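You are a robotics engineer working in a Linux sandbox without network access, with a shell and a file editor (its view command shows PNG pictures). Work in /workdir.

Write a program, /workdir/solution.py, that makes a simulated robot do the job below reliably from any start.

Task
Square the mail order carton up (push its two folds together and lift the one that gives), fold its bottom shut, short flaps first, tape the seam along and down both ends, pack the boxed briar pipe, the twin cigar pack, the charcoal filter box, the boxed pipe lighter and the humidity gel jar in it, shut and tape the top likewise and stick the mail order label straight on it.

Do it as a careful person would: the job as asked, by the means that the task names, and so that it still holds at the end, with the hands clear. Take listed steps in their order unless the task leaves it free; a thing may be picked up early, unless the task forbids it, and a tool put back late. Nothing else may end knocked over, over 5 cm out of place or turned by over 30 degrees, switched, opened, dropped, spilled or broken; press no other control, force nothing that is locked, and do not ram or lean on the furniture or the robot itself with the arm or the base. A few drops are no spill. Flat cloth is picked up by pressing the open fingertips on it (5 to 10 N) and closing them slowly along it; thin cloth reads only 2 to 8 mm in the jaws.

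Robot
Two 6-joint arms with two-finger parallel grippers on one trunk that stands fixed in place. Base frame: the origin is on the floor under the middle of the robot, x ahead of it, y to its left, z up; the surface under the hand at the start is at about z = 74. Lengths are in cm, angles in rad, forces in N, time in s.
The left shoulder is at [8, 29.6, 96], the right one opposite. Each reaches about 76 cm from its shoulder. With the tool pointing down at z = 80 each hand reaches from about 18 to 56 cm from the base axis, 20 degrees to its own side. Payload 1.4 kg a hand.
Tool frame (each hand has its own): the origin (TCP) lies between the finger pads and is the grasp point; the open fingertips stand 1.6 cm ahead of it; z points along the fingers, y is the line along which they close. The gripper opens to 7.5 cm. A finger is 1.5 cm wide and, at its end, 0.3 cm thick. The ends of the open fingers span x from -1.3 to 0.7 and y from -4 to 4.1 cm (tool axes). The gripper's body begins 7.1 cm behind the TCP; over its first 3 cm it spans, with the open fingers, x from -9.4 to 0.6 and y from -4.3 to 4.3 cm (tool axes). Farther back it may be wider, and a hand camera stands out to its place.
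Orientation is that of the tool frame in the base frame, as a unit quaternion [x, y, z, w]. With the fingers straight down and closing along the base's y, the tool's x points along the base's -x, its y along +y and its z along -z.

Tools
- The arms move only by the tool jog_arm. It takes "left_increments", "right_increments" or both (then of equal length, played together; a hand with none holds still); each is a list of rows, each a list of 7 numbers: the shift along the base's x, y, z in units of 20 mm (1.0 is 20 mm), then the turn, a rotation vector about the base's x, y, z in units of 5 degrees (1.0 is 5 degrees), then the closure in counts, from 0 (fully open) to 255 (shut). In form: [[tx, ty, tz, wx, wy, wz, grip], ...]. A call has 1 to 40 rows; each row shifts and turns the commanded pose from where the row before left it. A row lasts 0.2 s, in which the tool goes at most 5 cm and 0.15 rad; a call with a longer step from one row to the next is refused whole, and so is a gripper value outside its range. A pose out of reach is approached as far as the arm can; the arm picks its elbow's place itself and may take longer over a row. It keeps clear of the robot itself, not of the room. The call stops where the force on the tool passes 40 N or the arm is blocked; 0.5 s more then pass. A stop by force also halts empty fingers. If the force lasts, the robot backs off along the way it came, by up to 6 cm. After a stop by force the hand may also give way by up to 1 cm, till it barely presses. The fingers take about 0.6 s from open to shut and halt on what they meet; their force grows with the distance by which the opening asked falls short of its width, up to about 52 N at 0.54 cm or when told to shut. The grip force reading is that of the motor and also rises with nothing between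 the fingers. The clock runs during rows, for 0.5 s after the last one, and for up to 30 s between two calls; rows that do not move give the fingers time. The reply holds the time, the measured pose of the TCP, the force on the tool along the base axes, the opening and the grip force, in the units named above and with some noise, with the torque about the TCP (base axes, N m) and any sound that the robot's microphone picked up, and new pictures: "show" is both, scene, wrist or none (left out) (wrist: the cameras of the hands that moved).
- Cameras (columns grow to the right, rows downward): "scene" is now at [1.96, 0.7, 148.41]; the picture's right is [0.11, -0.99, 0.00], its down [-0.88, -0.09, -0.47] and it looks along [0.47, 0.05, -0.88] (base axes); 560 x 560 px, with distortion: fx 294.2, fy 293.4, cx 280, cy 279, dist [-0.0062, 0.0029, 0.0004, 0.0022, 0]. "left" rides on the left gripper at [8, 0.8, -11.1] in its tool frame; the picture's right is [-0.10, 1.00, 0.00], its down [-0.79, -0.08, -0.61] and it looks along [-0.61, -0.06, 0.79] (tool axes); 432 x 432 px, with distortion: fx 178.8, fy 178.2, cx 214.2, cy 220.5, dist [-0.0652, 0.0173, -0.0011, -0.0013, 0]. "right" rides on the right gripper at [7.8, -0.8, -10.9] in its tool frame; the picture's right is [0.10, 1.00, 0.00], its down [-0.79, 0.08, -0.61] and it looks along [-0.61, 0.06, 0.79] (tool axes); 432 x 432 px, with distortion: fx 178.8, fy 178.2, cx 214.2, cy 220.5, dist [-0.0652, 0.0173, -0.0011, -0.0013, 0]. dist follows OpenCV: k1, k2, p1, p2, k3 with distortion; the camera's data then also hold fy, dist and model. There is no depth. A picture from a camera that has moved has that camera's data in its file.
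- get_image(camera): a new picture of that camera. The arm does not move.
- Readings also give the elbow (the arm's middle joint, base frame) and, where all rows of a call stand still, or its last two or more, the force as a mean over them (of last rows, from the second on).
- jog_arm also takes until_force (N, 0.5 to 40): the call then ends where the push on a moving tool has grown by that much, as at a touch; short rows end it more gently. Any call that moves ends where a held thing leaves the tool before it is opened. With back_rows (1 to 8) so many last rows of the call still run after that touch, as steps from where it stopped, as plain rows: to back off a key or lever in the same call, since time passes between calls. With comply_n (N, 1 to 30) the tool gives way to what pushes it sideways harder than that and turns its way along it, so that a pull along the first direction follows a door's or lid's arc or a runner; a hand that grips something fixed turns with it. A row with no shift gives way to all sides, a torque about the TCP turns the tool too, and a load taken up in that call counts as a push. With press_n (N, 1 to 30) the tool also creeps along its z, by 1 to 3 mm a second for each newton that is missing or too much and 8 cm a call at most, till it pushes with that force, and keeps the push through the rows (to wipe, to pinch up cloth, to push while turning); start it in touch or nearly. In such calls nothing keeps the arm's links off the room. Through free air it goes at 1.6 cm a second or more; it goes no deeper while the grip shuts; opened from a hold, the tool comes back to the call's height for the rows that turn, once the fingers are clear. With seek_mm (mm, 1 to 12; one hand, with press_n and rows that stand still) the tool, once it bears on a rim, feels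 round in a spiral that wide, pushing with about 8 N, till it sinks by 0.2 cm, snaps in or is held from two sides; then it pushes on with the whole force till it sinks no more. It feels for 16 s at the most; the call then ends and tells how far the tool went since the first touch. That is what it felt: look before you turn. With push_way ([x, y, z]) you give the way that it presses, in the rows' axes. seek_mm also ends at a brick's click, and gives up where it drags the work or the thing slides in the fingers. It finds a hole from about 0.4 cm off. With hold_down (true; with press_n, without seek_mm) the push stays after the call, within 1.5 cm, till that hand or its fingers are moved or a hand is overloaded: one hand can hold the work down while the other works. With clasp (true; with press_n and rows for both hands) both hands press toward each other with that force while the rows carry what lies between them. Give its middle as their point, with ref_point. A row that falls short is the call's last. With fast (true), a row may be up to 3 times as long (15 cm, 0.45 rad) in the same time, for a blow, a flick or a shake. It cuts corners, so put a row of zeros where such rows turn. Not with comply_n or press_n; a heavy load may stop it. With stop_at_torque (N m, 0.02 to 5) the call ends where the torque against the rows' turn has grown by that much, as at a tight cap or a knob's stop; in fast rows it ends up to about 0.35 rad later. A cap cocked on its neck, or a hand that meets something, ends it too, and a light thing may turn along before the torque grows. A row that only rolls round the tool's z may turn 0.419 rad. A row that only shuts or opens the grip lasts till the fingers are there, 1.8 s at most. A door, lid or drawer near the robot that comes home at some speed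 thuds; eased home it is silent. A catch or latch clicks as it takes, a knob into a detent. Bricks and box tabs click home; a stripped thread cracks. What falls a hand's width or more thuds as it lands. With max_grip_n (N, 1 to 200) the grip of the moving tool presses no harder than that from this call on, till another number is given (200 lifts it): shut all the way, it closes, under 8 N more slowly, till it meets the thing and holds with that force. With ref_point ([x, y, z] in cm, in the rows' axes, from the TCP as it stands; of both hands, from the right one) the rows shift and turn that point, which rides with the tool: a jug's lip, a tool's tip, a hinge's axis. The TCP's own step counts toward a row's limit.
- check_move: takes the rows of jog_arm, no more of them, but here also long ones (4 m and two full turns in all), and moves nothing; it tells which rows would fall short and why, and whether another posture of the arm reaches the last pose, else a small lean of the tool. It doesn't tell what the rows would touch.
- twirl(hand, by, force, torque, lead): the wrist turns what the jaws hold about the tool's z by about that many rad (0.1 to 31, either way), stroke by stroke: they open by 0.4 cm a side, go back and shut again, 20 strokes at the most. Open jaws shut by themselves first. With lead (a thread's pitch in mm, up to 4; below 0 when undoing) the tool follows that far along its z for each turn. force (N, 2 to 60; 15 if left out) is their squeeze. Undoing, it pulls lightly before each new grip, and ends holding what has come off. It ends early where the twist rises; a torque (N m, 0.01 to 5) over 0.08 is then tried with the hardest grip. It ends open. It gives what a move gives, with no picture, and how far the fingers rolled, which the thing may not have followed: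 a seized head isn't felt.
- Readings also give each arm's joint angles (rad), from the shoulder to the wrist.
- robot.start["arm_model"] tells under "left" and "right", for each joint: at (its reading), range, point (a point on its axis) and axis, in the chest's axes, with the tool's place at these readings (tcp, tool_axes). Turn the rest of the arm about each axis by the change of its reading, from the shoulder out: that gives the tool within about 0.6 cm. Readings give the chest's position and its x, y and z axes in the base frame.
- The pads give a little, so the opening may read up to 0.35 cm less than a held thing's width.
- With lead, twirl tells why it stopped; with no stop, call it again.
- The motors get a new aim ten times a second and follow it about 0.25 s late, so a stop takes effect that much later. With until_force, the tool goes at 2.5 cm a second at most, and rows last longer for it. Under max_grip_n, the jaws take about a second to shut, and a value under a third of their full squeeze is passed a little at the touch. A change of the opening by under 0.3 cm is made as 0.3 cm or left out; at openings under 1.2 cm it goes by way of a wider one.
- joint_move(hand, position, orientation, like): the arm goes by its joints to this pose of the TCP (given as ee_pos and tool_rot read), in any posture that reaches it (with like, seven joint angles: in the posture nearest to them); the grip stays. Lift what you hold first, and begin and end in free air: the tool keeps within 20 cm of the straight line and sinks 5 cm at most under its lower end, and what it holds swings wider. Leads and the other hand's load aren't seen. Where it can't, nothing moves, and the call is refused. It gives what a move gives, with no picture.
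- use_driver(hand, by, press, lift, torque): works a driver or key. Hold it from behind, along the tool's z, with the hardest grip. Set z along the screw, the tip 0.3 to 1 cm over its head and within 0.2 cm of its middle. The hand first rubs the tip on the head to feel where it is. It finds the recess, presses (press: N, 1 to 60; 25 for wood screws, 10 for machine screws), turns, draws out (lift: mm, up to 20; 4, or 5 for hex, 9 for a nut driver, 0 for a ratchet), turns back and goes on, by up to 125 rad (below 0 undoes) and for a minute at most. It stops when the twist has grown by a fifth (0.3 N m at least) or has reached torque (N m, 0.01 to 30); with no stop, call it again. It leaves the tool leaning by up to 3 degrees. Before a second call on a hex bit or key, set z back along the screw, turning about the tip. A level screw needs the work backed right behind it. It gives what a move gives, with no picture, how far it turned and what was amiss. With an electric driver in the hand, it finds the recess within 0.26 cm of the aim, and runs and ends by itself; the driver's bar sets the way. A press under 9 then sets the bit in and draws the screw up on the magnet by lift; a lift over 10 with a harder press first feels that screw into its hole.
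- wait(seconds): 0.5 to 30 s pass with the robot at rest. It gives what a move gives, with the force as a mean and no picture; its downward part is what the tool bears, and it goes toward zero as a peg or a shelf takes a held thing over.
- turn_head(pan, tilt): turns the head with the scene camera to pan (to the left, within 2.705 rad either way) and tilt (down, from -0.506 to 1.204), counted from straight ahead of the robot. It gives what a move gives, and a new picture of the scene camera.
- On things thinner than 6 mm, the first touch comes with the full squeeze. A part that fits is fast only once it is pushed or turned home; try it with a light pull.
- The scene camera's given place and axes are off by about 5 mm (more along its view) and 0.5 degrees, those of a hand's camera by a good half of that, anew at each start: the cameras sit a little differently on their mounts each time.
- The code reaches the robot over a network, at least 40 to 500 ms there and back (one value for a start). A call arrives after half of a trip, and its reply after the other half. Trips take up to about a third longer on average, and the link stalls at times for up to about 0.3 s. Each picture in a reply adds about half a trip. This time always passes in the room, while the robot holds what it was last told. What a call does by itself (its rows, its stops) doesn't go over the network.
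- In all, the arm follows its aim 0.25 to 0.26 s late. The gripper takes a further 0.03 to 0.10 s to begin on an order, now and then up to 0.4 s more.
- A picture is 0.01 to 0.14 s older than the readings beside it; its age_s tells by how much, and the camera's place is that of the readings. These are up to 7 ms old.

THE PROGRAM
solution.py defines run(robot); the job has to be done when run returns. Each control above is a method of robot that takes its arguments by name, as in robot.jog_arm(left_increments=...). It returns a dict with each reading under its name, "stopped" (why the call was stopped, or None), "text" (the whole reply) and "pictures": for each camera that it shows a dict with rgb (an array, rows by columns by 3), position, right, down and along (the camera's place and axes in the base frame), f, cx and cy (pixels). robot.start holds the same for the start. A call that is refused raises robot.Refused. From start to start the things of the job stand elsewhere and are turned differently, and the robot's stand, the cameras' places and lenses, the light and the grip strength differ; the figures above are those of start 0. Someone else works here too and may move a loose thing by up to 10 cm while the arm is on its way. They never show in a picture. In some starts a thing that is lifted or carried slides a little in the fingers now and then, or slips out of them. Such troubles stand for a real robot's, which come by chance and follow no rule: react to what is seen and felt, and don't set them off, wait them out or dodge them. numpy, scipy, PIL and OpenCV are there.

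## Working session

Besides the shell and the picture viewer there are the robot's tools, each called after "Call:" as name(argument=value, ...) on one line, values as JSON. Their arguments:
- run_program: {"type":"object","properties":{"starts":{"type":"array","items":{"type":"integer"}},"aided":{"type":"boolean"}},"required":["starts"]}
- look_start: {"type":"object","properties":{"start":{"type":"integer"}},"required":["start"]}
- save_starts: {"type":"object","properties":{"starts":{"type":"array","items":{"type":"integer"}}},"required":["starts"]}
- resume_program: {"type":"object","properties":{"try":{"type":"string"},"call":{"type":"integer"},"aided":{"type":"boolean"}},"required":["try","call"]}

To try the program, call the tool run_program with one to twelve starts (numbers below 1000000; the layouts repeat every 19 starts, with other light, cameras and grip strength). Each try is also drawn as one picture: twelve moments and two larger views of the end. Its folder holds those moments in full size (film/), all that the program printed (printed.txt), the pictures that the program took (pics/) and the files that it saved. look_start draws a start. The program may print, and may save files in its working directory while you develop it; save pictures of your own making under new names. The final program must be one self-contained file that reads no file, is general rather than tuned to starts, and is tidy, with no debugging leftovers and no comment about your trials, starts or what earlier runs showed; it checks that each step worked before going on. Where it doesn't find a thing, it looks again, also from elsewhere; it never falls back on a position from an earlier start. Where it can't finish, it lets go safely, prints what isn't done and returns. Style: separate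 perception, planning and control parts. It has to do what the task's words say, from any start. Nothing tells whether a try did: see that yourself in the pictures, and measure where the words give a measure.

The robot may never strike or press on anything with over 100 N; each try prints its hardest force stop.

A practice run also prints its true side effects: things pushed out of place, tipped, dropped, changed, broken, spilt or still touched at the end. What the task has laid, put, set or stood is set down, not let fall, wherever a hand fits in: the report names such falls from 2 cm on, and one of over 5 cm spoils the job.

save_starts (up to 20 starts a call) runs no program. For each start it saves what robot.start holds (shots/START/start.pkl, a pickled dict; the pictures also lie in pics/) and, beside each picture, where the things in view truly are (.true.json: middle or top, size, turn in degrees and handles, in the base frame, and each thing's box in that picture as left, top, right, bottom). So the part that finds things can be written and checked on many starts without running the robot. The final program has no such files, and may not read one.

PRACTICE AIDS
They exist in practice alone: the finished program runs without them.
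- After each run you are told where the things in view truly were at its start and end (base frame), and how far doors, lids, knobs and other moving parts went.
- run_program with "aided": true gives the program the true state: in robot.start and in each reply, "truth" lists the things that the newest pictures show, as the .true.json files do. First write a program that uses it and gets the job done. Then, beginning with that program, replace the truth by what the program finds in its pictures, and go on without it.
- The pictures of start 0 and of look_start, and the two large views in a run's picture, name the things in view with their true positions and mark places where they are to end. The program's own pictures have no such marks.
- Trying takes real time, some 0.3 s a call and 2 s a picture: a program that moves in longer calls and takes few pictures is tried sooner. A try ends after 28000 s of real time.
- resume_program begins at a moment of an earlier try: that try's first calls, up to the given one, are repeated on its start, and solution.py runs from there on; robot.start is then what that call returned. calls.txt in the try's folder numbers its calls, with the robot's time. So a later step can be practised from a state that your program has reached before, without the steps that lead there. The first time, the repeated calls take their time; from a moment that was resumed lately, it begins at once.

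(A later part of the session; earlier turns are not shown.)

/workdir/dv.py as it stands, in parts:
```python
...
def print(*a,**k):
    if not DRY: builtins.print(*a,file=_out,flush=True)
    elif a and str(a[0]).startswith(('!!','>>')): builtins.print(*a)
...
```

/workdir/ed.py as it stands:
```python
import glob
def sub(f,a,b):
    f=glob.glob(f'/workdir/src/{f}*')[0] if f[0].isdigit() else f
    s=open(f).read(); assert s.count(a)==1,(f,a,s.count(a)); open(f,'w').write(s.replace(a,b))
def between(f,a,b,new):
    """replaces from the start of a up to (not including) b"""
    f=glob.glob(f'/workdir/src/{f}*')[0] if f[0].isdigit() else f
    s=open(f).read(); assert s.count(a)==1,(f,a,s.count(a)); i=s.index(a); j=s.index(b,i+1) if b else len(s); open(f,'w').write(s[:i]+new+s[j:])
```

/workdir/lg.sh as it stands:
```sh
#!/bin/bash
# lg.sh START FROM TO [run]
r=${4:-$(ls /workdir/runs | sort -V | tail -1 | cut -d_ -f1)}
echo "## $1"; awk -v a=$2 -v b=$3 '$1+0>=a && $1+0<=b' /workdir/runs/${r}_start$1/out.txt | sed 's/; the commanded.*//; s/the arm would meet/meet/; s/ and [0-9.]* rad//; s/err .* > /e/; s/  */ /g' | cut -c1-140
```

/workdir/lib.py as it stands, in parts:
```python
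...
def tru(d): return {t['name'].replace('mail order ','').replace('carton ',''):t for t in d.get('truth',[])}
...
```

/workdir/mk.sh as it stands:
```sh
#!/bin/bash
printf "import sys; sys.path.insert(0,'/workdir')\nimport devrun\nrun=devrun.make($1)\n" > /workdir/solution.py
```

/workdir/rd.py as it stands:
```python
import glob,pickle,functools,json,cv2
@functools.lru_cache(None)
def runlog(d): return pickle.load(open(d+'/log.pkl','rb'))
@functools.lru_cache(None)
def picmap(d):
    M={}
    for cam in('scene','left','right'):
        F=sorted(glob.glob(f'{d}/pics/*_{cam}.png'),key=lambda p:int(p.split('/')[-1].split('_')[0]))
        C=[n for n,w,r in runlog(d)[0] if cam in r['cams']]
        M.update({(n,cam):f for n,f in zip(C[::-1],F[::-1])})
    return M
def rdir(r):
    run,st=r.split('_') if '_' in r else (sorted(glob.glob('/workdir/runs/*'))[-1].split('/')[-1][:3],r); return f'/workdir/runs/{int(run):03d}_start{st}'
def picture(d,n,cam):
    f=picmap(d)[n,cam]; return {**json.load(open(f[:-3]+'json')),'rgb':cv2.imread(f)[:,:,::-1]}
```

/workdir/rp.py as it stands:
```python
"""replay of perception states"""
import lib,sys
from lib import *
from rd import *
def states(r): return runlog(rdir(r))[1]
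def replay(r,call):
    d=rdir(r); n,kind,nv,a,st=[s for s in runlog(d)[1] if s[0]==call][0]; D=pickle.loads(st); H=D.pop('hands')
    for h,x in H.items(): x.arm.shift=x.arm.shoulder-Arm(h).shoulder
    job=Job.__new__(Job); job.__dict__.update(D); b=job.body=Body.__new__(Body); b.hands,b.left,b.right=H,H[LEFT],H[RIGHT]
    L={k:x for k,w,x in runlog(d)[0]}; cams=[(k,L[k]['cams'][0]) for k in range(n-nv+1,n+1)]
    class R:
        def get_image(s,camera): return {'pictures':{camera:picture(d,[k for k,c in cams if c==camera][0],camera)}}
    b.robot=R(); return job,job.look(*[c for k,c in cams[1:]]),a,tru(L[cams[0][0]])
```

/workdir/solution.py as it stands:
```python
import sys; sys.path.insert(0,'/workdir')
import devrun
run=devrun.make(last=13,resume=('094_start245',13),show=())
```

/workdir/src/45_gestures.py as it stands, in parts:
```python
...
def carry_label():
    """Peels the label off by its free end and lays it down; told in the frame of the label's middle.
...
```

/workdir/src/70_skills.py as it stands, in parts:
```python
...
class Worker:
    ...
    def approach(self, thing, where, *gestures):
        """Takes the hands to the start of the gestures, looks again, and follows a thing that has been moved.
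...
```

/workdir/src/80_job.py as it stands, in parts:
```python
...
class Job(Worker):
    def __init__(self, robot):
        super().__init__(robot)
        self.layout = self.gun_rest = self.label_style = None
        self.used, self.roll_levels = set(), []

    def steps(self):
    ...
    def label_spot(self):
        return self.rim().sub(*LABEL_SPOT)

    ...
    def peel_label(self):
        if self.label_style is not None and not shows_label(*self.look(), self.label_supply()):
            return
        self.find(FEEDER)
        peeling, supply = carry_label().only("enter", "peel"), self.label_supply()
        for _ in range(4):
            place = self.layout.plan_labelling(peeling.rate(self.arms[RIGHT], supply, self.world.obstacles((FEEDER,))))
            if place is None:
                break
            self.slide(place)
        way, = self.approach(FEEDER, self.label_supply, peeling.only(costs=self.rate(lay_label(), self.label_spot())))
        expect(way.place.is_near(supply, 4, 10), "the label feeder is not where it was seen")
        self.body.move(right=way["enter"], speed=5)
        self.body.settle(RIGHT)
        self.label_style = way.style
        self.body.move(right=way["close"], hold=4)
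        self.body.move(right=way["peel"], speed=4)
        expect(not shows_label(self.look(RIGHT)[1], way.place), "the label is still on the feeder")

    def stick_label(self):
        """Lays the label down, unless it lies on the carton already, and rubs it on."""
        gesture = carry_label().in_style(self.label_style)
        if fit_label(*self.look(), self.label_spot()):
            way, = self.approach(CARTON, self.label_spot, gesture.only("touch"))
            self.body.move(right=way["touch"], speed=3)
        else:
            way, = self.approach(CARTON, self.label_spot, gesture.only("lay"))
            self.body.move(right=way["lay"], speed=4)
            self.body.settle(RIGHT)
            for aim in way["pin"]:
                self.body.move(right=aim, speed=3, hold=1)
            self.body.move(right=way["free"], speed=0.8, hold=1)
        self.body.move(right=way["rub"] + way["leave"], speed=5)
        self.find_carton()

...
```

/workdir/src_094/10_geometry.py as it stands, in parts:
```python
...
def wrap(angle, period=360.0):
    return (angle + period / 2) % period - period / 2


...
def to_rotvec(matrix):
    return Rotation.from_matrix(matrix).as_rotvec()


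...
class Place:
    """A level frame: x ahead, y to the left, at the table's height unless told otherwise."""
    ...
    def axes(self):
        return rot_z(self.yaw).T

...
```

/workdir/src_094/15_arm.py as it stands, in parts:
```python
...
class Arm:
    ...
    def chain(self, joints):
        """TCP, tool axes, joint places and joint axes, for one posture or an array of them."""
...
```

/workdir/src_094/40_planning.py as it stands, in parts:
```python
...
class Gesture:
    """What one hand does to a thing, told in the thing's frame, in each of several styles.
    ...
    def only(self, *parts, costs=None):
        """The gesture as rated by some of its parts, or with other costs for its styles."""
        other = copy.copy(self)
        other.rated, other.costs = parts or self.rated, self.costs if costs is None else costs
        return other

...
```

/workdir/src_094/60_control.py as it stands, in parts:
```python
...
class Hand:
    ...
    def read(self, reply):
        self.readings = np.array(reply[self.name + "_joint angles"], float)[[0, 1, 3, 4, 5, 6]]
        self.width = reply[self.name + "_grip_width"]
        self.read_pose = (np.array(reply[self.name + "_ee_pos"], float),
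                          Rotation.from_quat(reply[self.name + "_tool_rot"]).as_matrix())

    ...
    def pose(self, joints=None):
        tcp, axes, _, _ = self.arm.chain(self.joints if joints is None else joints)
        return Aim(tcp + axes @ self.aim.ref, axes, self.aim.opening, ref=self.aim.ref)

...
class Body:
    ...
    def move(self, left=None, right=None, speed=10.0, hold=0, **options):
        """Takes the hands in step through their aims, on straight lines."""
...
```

Call:
resume_program(try="094_start245", call=575, aided=true)

```text
start 245: the program ran to its end; ended at 1517 s after 57 calls; force stops 0; side effects: none; picture: runs/098_start245/film.png
truly, at the start (base frame, cm): mail order carton middle [25.5, -19.2, 74.2], turned -122.0 degrees; boxed briar pipe middle [43.2, -30.4, 75.9], turned -130.0 degrees; mail order carton inside top [21.7, -16.9, 82.8], turned -122.0 degrees; twin cigar pack middle [50.5, -4.4, 75.3], turned -139.0 degrees; charcoal filter box middle [42.5, 3.3, 75.7], turned 90.0 degrees; boxed pipe lighter middle [31.0, 13.5, 75.4], turned -137.0 degrees; humidity gel jar middle [41.9, 16.0, 75.9], turned 11.0 degrees; mail order label middle [20.4, -59.2, 81.5], turned -122.0 degrees; mail order carton back top flap middle [24.3, -38.6, 75.2], turned to 0.0 degrees (shut 90.0, open 0.0); mail order carton front top flap middle [33.4, -24.2, 74.2], turned to 0.0 degrees (shut 90.0, open 0.0); mail order carton left top flap middle [35.2, -20.6, 74.9], turned to 0.0 degrees (shut 90.0, open 0.0); carton leaflet middle [57.0, -42.1, 87.3], turned -122.0 degrees; mail order carton back wall middle [16.4, -33.6, 75.2], turned to 178.0 degrees (shut 90.0, open 0.0); mail order carton left wall middle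 [27.6, -15.8, 74.9], turned to 2.0 degrees (shut 90.0, open 0.0); label feeder middle [22.6, -60.6, 77.7], turned -122.0 degrees; mail order carton back bottom flap middle [8.5, -28.6, 75.2], turned to 0.0 degrees (shut 90.0, open 0.0)
truly, at the end (base frame, cm): mail order carton middle [45.2, -0.5, 79.2], turned -7.0 degrees; mail order carton inside top [44.1, -9.1, 74.8], turned -7.0 degrees; twin cigar pack middle [49.4, -6.9, 76.0], turned 168.0 degrees; charcoal filter box middle [46.1, -6.8, 79.0], turned 169.0 degrees; boxed pipe lighter middle [45.6, -12.4, 79.8], turned 169.0 degrees; humidity gel jar middle [52.9, -8.0, 79.3], turned 94.0 degrees; mail order label middle [43.8, -5.6, 84.6], turned -93.0 degrees; label feeder middle [22.6, -60.6, 77.7], turned -122.0 degrees; red tape gun middle [0.8, -64.1, 76.9], turned -24.0 degrees; carton leaflet middle [57.0, -42.1, 87.3], turned -122.0 degrees
truly, parts that move: mail order carton back top flap turns from 90 (shut) to 0 (open) degrees: 0 at the start, -0.6 to 90.3 on the way, 90.1 at the end; mail order carton front top flap turns from 90 (shut) to 0 (open) degrees: 0 at the start, -3.9 to 90.1 on the way, 90.1 at the end; mail order carton left top flap turns from 90 (shut) to 0 (open) degrees: 0 at the start, -1.2 to 118.1 on the way, 89.9 at the end; mail order carton back wall turns from 90 (shut) to 0 (open) degrees: 178 at the start, 65.8 to 178 on the way, 91.4 at the end; mail order carton left wall turns from 90 (shut) to 0 (open) degrees: 2 at the start, 2 to 114.2 on the way, 88.6 at the end; mail order carton back bottom flap turns from 90 (shut) to 0 (open) degrees: 0 at the start, -5.3 to 90 on the way, 90 at the end; mail order carton left bottom flap turns from 90 (shut) to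 0 (open) degrees: 0 at the start, 0 to 131.7 on the way, 89.7 at the end; mail order carton front bottom flap turns from 90 (shut) to 0 (open) degrees: 0 at the start, -0.7 to 90.3 on the way, 90 at the end
```

```bash
cd /workdir && ./lg.sh 245 575 640 098 | cut -c1-130 | grep -v go100
```

```text
## 245
575 ===== 13 stick the label on
576 plan slide268 l 0.2 4 9 0 -40
577 plan slide268 r 0.2 -4 6 20 -40
579 SEE 1 (48.0,-6.7,62.8) s91 [90 90 89 90] e(-0.1,0.1,0.0)0.1
580 slide268/drag_to201 L(1.9,2.8,0.1) R(-0.4,-0.5,-0.3) 
581 slide268/drag_to202 L(0.2,0.1,-0.6) R(0.2,-0.1,0.2) 
584 SEE 1 (45.2,-9.2,77.1) s92 [89 90 89 90] e(-0.1,-0.1,0.0)0.2
584 plan slide268 l 0.2 4 9 0 -40
585 plan slide268 r 0.2 -4 6 20 -40
587 SEE 1 (45.2,-9.1,76.8) s92 [89 90 89 90] e(-0.0,-0.0,0.0)0.1
588 slide268/drag_to201 L(1.7,3.0,0.0) R(-0.9,-0.5,-0.3) 
589 slide268/drag_to202 L(0.1,0.1,-0.6) R(0.3,-0.1,0.2) 
592 SEE 1 (44.8,-9.7,80.9) s92 [89 90 89 90] e(-0.2,0.0,0.0)0.2
592 plan slide268 l 0.2 4 9 0 -40
593 plan slide268 r 0.2 -4 6 20 -40
595 SEE 1 (44.8,-9.7,80.5) s92 [89 90 89 90] e(-0.0,0.0,0.0)0.1
596 slide268/drag_to201 L(1.3,2.4,0.0) R(-0.8,-0.7,-0.3) 
597 slide268/drag_to202 L(0.2,0.0,-0.5) R(0.1,-0.1,-0.1) 
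600 SEE 1 (44.7,-9.8,82.2) s92 [89 90 89 90] e(-0.1,-0.0,0.0)0.1
600 plan slide268 l 0.2 4 9 0 -40
601 plan slide268 r 0.2 -4 6 20 -40
603 SEE 1 (44.7,-9.8,81.6) s92 [89 90 89 90] e(-0.1,0.1,0.0)0.2
604 slide268/drag_to201 L(1.1,2.2,0.0) R(-0.8,-0.8,-0.4) 
605 slide268/drag_to202 L(0.1,0.1,-0.6) R(0.1,-0.1,-0.3) 
608 SEE 1 (44.7,-9.9,82.2) s92 [89 90 89 90] e(-0.2,-0.0,0.0)0.2
608 plan peel_label424 r 3.8 12 38 180
611 CONFIRM label feeder 1 (20.4,-59.6,-30.0) lab(0.0,-0.4,2.0)
612 peel_label426 R(0.0,0.2,-0.2) 
613 peel_label427 
614 peel_label429 R(0.4,-0.0,0.7)w0.05 
615 peel_label430 R(-0.1,0.0,-0.2) 
618 plan stick_labe440 r 0.5 12 38 180
620 SEE 1 (44.7,-9.5,83.2) s91 [89 90 89 90] e(-0.1,0.0,0.0)0.2
621 stick_labe441 R(-0.1,-0.0,-0.2) 
622 stick_labe442 R(0.1,0.0,-0.0) 
623 stick_labe444 R(0.3,0.5,0.4) 
624 stick_labe444 R(0.7,0.4,0.6) 
625 stick_labe444 R(-0.1,0.1,-0.2)w1.38 
626 stick_labe444 R(-0.2,-0.2,-0.3) 
627 stick_labe444 
628 stick_labe445 R(-2.0,0.1,-0.3)w7.45 
629 stick_labe446 R(0.1,-0.1,-0.4) 
631 SEE 1 (44.3,-9.2,82.7) s91 [89 90 89 90] e(-0.0,-0.0,0.0)0.1
632 END ok
```

```bash
cd /workdir && sed -n 136,195p src/40_planning.py && cat > e.py <<'E'
from ed import *
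between('45','''    spots = {"ahead": (0, 8, -8), "aside": (15, 18, 11 if hand == LEFT else 4)}''','''@functools''','''    if flat:
        spots = {"ahead": (0, 8, -8), "aside": (15, 18, 11 if hand == LEFT else 4)}
    else:
        spots = {"ahead": (6.5, -6.5, 3, -3, 0), "aside": (10.5, 8, 6)}
    gesture = Gesture(hand, build, **spots, tilt=(0, 20), yaw=(0, -40, 40, -80, 80))
    levers = np.array([np.hypot(style["ahead"], style["aside"]) for style in gesture.styles])
    return gesture.only(costs=gesture.costs + (not flat) * (levers.max() - levers) / 10)


''')
E
python3 e.py && python3 -c "import lib"
```

```text
        return centres.reshape(-1, 3), np.tile(radii, len(centres))

    def way(self, style, place):
        return Way(self.ways[style], style, place)


def side_by_side(left, right, arms, places):
    """A gesture of each hand, at the costs of doing both together at all of the places."""
    def partner(style):
        gesture = right
        for place in places:
            gesture = gesture.only(costs=gesture.rate(arms[RIGHT], place, other=left.swept(arms[LEFT], place, style)))
        return gesture

    for place in places:
        left = left.only(costs=left.rate(arms[LEFT], place))
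    costs = np.full(len(left.costs), np.inf)
    for style in np.argsort(left.costs)[:16]:
        costs[style] = left.costs[style] + partner(style).costs.min()
    return left.only(costs=costs), partner(costs.argmin())


def spots_around(xs, ys, yaws):
    return [Place(*spot) for spot in itertools.product(xs, ys, yaws)]


def choose_place(spots, costs, demands, arms, obstacles, extra=None):
    """The spot, and its cost, at which the demanded gestures are done best.

    Each demand is a gesture and the offset of its frame from the spot; extra(spot) is a further cost.
    """
    likely = np.flatnonzero(costs < costs.min() + 3)
    rough = costs[likely]
    for gesture, offset in demands:
        styles = np.argsort(gesture.costs)[:72]
        reach = gesture.postures(arms[gesture.hand], [spots[k].sub(*offset) for k in likely], styles)[1]
        rough = rough + (reach + gesture.costs[styles]).min(1)
    best = np.inf, likely[0]
    for rank in np.argsort(rough)[:600]:
        k, cost = likely[rank], costs[likely[rank]]
        if rough[rank] > best[0] - 0.03:
            break
        for gesture, offset in demands:
            if cost < best[0]:
                cost += gesture.rate(arms[gesture.hand], spots[k].sub(*offset), obstacles).min()
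        best = min(best, (cost + (extra(spots[k]) if extra and cost < best[0] else 0), k))
    return spots[best[1]], best[0]


def footing(world, spots, boxes, obstacles, room=2.5, support=None):
    """The cost of standing something on each spot: it needs the table under it and room round it."""
    def everywhere(points):
        return points @ rot_z(np.array([spot.yaw for spot in spots])).swapaxes(1, 2) + [[(s.x, s.y, s.z)] for s in spots]

    points = filled(boxes, 4.0)
    feet = np.vstack(boxes) if support is None else support
    return (3 * shortfall(world.room_on_table(everywhere(feet)).min(1) + 1, 3.0)
            + 3 * shortfall(gaps(everywhere(points), obstacles).min(1), room))
```

Call:
resume_program(try="094_start245", call=575, aided=true)

```text
start 245: the program ran to its end; ended at 1515 s after 57 calls; force stops 0; side effects: none; picture: runs/099_start245/film.png
truly, at the start (base frame, cm): mail order carton middle [25.5, -19.2, 74.2], turned -122.0 degrees; boxed briar pipe middle [43.2, -30.4, 75.9], turned -130.0 degrees; mail order carton inside top [21.7, -16.9, 82.8], turned -122.0 degrees; twin cigar pack middle [50.5, -4.4, 75.3], turned -139.0 degrees; charcoal filter box middle [42.5, 3.3, 75.7], turned 90.0 degrees; boxed pipe lighter middle [31.0, 13.5, 75.4], turned -137.0 degrees; humidity gel jar middle [41.9, 16.0, 75.9], turned 11.0 degrees; mail order label middle [20.4, -59.2, 81.5], turned -122.0 degrees; mail order carton back top flap middle [24.3, -38.6, 75.2], turned to 0.0 degrees (shut 90.0, open 0.0); mail order carton front top flap middle [33.4, -24.2, 74.2], turned to 0.0 degrees (shut 90.0, open 0.0); mail order carton left top flap middle [35.2, -20.6, 74.9], turned to 0.0 degrees (shut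 90.0, open 0.0); carton leaflet middle [57.0, -42.1, 87.3], turned -122.0 degrees; mail order carton back wall middle [16.4, -33.6, 75.2], turned to 178.0 degrees (shut 90.0, open 0.0); mail order carton left wall middle [27.6, -15.8, 74.9], turned to 2.0 degrees (shut 90.0, open 0.0); label feeder middle [22.6, -60.6, 77.7], turned -122.0 degrees; mail order carton back bottom flap middle [8.5, -28.6, 75.2], turned to 0.0 degrees (shut 90.0, open 0.0)
truly, at the end (base frame, cm): mail order carton middle [42.2, -0.9, 79.2], turned 0.0 degrees; mail order label middle [41.4, -6.4, 84.6], turned -91.0 degrees; label feeder middle [22.5, -60.6, 77.7], turned -122.0 degrees; red tape gun middle [0.8, -64.1, 76.9], turned -24.0 degrees
truly, parts that move: mail order carton back top flap turns from 90 (shut) to 0 (open) degrees: 0 at the start, 0 to 90.2 on the way, 90.1 at the end; mail order carton front top flap turns from 90 (shut) to 0 (open) degrees: 0 at the start, 0 to 90.1 on the way, 90.1 at the end; mail order carton left top flap turns from 90 (shut) to 0 (open) degrees: 0 at the start, 0 to 90 on the way, 89.8 at the end; mail order carton back wall turns from 90 (shut) to 0 (open) degrees: 178 at the start, 91.4 to 178 on the way, 91.4 at the end; mail order carton left wall turns from 90 (shut) to 0 (open) degrees: 2 at the start, 2 to 88.6 on the way, 88.6 at the end; mail order carton back bottom flap turns from 90 (shut) to 0 (open) degrees: 0 at the start, 0 to 0 on the way, 0 at the end
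```

```bash
cd /workdir && ./lg.sh 245 575 640 099 | cut -c1-130 | grep "plan\|SEE\|drag_to"
```

```text
576 plan slide268 l 0.4 6.5 10.5 0 -40
577 plan slide268 r 0.3 -6.5 8 20 -40
579 SEE 1 (48.0,-6.7,63.0) s91 [90 90 89 90] e(-0.1,0.0,0.0)0.2
580 slide268/drag_to201 L(-0.5,1.5,-1.9) R(0.4,-1.1,-0.3) 
581 slide268/drag_to202 L(0.1,0.1,-0.3) R(0.2,-0.2,0.0) 
584 SEE 1 (44.5,-9.4,79.8) s92 [89 90 89 90] e(-0.1,-0.0,0.0)0.1
584 plan slide268 l 0.4 6.5 10.5 0 -40
585 plan slide268 r 0.3 -6.5 8 20 -40
587 SEE 1 (44.5,-9.4,79.6) s92 [89 90 89 90] e(-0.1,0.0,0.0)0.1
588 slide268/drag_to201 L(1.8,1.7,0.0) R(-0.1,-1.0,-0.3) 
589 slide268/drag_to202 L(0.0,-0.0,-0.3) R(0.3,-0.1,0.1) 
592 SEE 1 (43.7,-9.8,84.1) s92 [89 90 89 90] e(-0.1,0.1,0.0)0.1
592 plan slide268 l 0.4 6.5 10.5 0 -40
593 plan slide268 r 0.3 -6.5 8 20 -40
595 SEE 1 (43.7,-9.8,84.0) s92 [89 90 89 90] e(-0.1,0.0,0.0)0.1
596 slide268/drag_to201 L(1.8,1.8,0.1) R(0.0,-1.1,-0.3) 
597 slide268/drag_to202 L(0.1,-0.0,-0.2) R(0.0,-0.4,-0.2) 
600 SEE 1 (43.7,-9.8,84.4) s92 [89 90 89 90] e(-0.1,0.0,0.0)0.1
600 plan slide268 l 0.4 6.5 10.5 0 -40
601 plan slide268 r 0.3 -6.5 8 20 -40
603 SEE 1 (43.7,-9.8,84.1) s92 [89 90 89 90] e(-0.1,0.0,0.0)0.1
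604 slide268/drag_to201 L(1.8,2.0,0.1) R(-0.1,-1.0,-0.3) 
605 slide268/drag_to202 L(0.1,0.2,-0.3) R(0.1,-0.1,-0.0) 
608 SEE 1 (42.8,-10.0,89.9) s92 [89 90 89 90] e(-0.1,0.0,0.0)0.1
608 plan peel_label424 r 2.3 12 38 180
618 plan stick_labe440 r 0.0 12 38 180
620 SEE 1 (42.8,-9.8,90.5) s92 [89 90 89 90] e(-0.1,-0.1,0.0)0.1
631 SEE 1 (42.4,-9.5,90.3) s92 [89 90 89 90] e(-0.1,0.0,0.0)0.1
```

```bash
cd /workdir && cat > e.py <<'E'
from ed import *
between('45','''    if flat:
        spots = {"ahead": (0, 8, -8)''','''@functools''','''    if flat:
        spots = {"ahead": (0, 8, -8), "aside": (15, 18, 11 if hand == LEFT else 4)}
    else:
        spots = {"ahead": (5, -5, 0), "aside": (9, 7.5, 6)}
    gesture = Gesture(hand, build, **spots, tilt=(0, 20), yaw=(0, -40, 40, -80, 80))
    levers = np.array([np.hypot(style["ahead"], style["aside"]) for style in gesture.styles])
    return gesture.only(costs=gesture.costs + (not flat) * (levers.max() - levers) / 10)


''')
sub('80','''        self.label_style = way.style
        self.body.move(right=way["close"], hold=4)
''','''        self.label_style, hand = way.style, self.body.right
        self.body.move(right=way["close"], hold=4)
        self.label_skew = np.degrees(to_rotvec(hand.pose().axes @ hand.aim.axes.T)[2])
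''')
sub('80','''        self.used, self.roll_levels = set(), []
''','''        self.used, self.roll_levels, self.label_skew = set(), [], 0.0
''')
sub('80','''            way, = self.approach(CARTON, self.label_spot, gesture.only("lay"))
''','''            way, = self.approach(CARTON, lambda: self.label_spot().sub(yaw=self.label_skew), gesture.only("lay"))
''')
E
python3 e.py && python3 -c "import lib" && cat > tsk.py <<'E'
"""label skew at grip vs final label error"""
from rp import *
import glob,re
for d in sorted(sum((glob.glob(f'/workdir/runs/{r}_start*') for r in sys.argv[1:]),[])):
    L,S=runlog(d)
    st=[s for s in S if s[1]=='confirm' and s[3][0]==FEEDER]
    if not st: continue
    D=pickle.loads(st[-1][4]); arm=D['hands'][RIGHT].arm
    txt=open(d+'/out.txt').read()
    m=re.findall(r'plan peel_label\d+ r (\S+) (\S+) (\S+) (\S+)',txt)[-1]; c=re.findall(r'CONFIRM label feeder 1 \((.*?)\) lab\((.*?)\)',txt)[-1]
    g=carry_label(); k=[i for i,s in enumerate(g.styles) if [str(x) for x in s.values()]==list(m[1:])][0]
    P=Place(*map(float,c[0].split(',')),81.5); way=g.way(k,P)
    calls=[(n,x) for n,w,x in L if re.fullmatch(r'peel_label\d+',w) and 'right_joint angles' in x]
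    out=[]
    for n,x in calls[-3:-1]:
        q=np.array(x['right_joint angles'])[[0,1,3,4,5,6]]+arm.offsets
        out.append(np.degrees(to_rotvec(arm.chain(q)[1]@way['enter'][1].axes.T))[2])
    T={}
    for n,w,x in L[-12:]: T.update(tru(x))
    cy=[t['yaw'] for n,t in T.items() if n in('carton','carton inside','inside')]
    print(d[-8:],m,'feeder err',c[1].split(',')[2],'skew',np.round(out,1),'label',round(wrap(T['label']['yaw']-cy[0],90),1) if cy and 'label' in T else None)
E
OMP_NUM_THREADS=1 python3 tsk.py 094 097 098 099
```

```text
start240 ('1.4', '12', '38', '0') feeder err 24.8 skew [-0.1 -0.4] label -19.0
start242 ('1.2', '38', '30', '0') feeder err 1.4 skew [-0.2  0.1] label -1.0
start243 ('1.2', '38', '30', '0') feeder err 1.0 skew [-0.2  0.4] label -1.0
start244 ('1.1', '12', '30', '0') feeder err -0.1 skew [-0.1 -0. ] label 0.0
start245 ('5.2', '12', '38', '180') feeder err 2.1 skew [-0.1  0.1] label 7.0
start246 ('1.2', '38', '30', '0') feeder err 0.2 skew [0.2 0.7] label -1.0
start247 ('1.2', '12', '38', '0') feeder err 0.8 skew [-0.3 -0.1] label 1.0
start248 ('1.3', '12', '30', '0') feeder err -0.8 skew [-0.2  0.4] label 0.0
start249 ('1.2', '25', '30', '0') feeder err -0.8 skew [-0.3  0.4] label -1.0
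start250 ('1.3', '12', '30', '0') feeder err -0.8 skew [-0.2  0.5] label 0.0
start251 ('1.4', '12', '38', '0') feeder err -0.7 skew [-0.   0.4] label 0.0
start240 ('1.4', '0', '45', '0') feeder err 0.5 skew [-0.3  0.1] label 0.0
start245 ('3.8', '12', '38', '180') feeder err 2.0 skew [-0.3 -0.2] label 4.0
start245 ('2.3', '12', '38', '180') feeder err 2.2 skew [-0.  -0.1] label -1.0
```

```bash
cd /workdir && cat > e.py <<'E'
from ed import *
sub('80','''        self.label_style, hand = way.style, self.body.right
        self.body.move(right=way["close"], hold=4)
        self.label_skew = np.degrees(to_rotvec(hand.pose().axes @ hand.aim.axes.T)[2])
''','''        self.label_style = way.style
        self.body.move(right=way["close"], hold=4)
''')
sub('80','''        self.used, self.roll_levels, self.label_skew = set(), [], 0.0
''','''        self.used, self.roll_levels = set(), []
''')
sub('80','''lambda: self.label_spot().sub(yaw=self.label_skew)''','self.label_spot')
E
python3 e.py && python3 -c "import lib"
```

```text
(no output)
```

Call:
resume_program(try="094_start245", call=575, aided=true)

```text
start 245: the program ran to its end; ended at 1523 s after 60 calls; force stops 0; side effects: none; picture: runs/100_start245/film.png
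truly, at the start (base frame, cm): mail order carton middle [25.5, -19.2, 74.2], turned -122.0 degrees; boxed briar pipe middle [43.2, -30.4, 75.9], turned -130.0 degrees; mail order carton inside top [21.7, -16.9, 82.8], turned -122.0 degrees; twin cigar pack middle [50.5, -4.4, 75.3], turned -139.0 degrees; charcoal filter box middle [42.5, 3.3, 75.7], turned 90.0 degrees; boxed pipe lighter middle [31.0, 13.5, 75.4], turned -137.0 degrees; humidity gel jar middle [41.9, 16.0, 75.9], turned 11.0 degrees; mail order label middle [20.4, -59.2, 81.5], turned -122.0 degrees; mail order carton back top flap middle [24.3, -38.6, 75.2], turned to 0.0 degrees (shut 90.0, open 0.0); mail order carton front top flap middle [33.4, -24.2, 74.2], turned to 0.0 degrees (shut 90.0, open 0.0); mail order carton left top flap middle [35.2, -20.6, 74.9], turned to 0.0 degrees (shut 90.0, open 0.0); carton leaflet middle [57.0, -42.1, 87.3], turned -122.0 degrees; mail order carton back wall middle [16.4, -33.6, 75.2], turned to 178.0 degrees (shut 90.0, open 0.0); mail order carton left wall middle [27.6, -15.8, 74.9], turned to 2.0 degrees (shut 90.0, open 0.0); label feeder middle [22.6, -60.6, 77.7], turned -122.0 degrees; mail order carton back bottom flap middle [8.5, -28.6, 75.2], turned to 0.0 degrees (shut 90.0, open 0.0)
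truly, at the end (base frame, cm): mail order carton middle [42.8, -1.1, 79.2], turned -1.0 degrees; mail order label middle [41.4, -6.7, 84.6], turned -91.0 degrees; label feeder middle [22.6, -60.6, 77.7], turned -122.0 degrees; red tape gun middle [0.8, -64.1, 76.9], turned -24.0 degrees
truly, parts that move: mail order carton back top flap turns from 90 (shut) to 0 (open) degrees: 0 at the start, 0 to 90.2 on the way, 90.1 at the end; mail order carton front top flap turns from 90 (shut) to 0 (open) degrees: 0 at the start, 0 to 90.1 on the way, 90.1 at the end; mail order carton left top flap turns from 90 (shut) to 0 (open) degrees: 0 at the start, 0 to 90 on the way, 89.9 at the end; mail order carton back wall turns from 90 (shut) to 0 (open) degrees: 178 at the start, 91.4 to 178 on the way, 91.4 at the end; mail order carton left wall turns from 90 (shut) to 0 (open) degrees: 2 at the start, 2 to 88.6 on the way, 88.6 at the end; mail order carton back bottom flap turns from 90 (shut) to 0 (open) degrees: 0 at the start, 0 to 0 on the way, 0 at the end
```

```bash
cd /workdir && ./lg.sh 245 575 640 100 | cut -c1-130 | grep "plan\|SEE\|drag_to"
```

```text
576 plan slide268 l 0.3 5 9 0 -40
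577 plan slide268 r 0.2 -5 7.5 20 -40
579 SEE 1 (48.0,-6.7,62.9) s91 [90 90 89 90] e(-0.1,0.1,0.0)0.2
580 slide268/drag_to201 L(2.2,1.5,0.1) R(0.7,-0.9,-0.3) 
581 slide268/drag_to202 L(0.1,0.1,-0.5) R(0.1,-0.1,-0.2) 
584 SEE 1 (43.7,-9.2,82.0) s92 [89 90 89 90] e(-0.1,-0.0,0.0)0.2
584 plan slide268 l 0.2 5 9 0 -40
585 plan slide268 r 0.2 -5 9 20 -80
587 SEE 1 (43.7,-9.2,81.8) s92 [89 90 89 90] e(-0.1,0.0,0.0)0.2
588 slide268/drag_to201 L(1.8,2.2,0.0) R(0.0,-0.9,-0.4) 
589 slide268/drag_to202 L(0.1,0.1,-0.5) R(0.1,-0.2,0.0) 
592 SEE 1 (42.9,-9.8,86.5) s92 [89 90 89 90] e(-0.1,-0.1,0.0)0.1
592 plan slide268 l 0.2 5 9 0 -40
593 plan slide268 r 0.2 -5 9 20 -80
595 SEE 1 (42.9,-9.8,86.5) s92 [89 90 89 90] e(-0.0,-0.0,0.0)0.1
596 slide268/drag_to201 L(1.3,1.6,0.0) R(-0.3,-1.0,-0.4) 
597 slide268/drag_to202 L(0.3,0.3,-0.5) R(0.1,-0.2,0.1) 
600 SEE 1 (42.6,-10.0,88.5) s92 [89 90 89 90] e(-0.2,0.0,0.0)0.2
600 plan slide268 l 0.2 5 9 0 -40
601 plan slide268 r 0.2 -5 9 20 -80
603 SEE 1 (42.7,-10.0,88.3) s92 [89 90 89 90] e(-0.0,-0.0,0.0)0.1
604 slide268/drag_to201 L(0.6,1.1,0.0) R(-0.2,-0.8,-0.3) 
605 slide268/drag_to202 L(0.1,0.3,-0.5) R(0.2,-0.1,0.2) 
608 SEE 1 (42.6,-10.0,88.5) s92 [89 90 89 90] e(-0.2,0.0,0.0)0.2
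608 plan peel_label424 r 2.5 12 38 180
619 plan stick_labe440 r 0.1 12 38 180
621 SEE 1 (42.6,-10.0,88.6) s92 [89 90 89 90] e(-0.1,-0.1,0.0)0.2
634 SEE 1 (42.8,-9.8,88.9) s92 [89 90 89 90] e(-0.1,-0.0,0.0)0.1
```

```bash
cd /workdir && ./mk.sh "last=14,show=()" && rm -rf src_101 && cp -r src src_101
```

```text
(no output)
```

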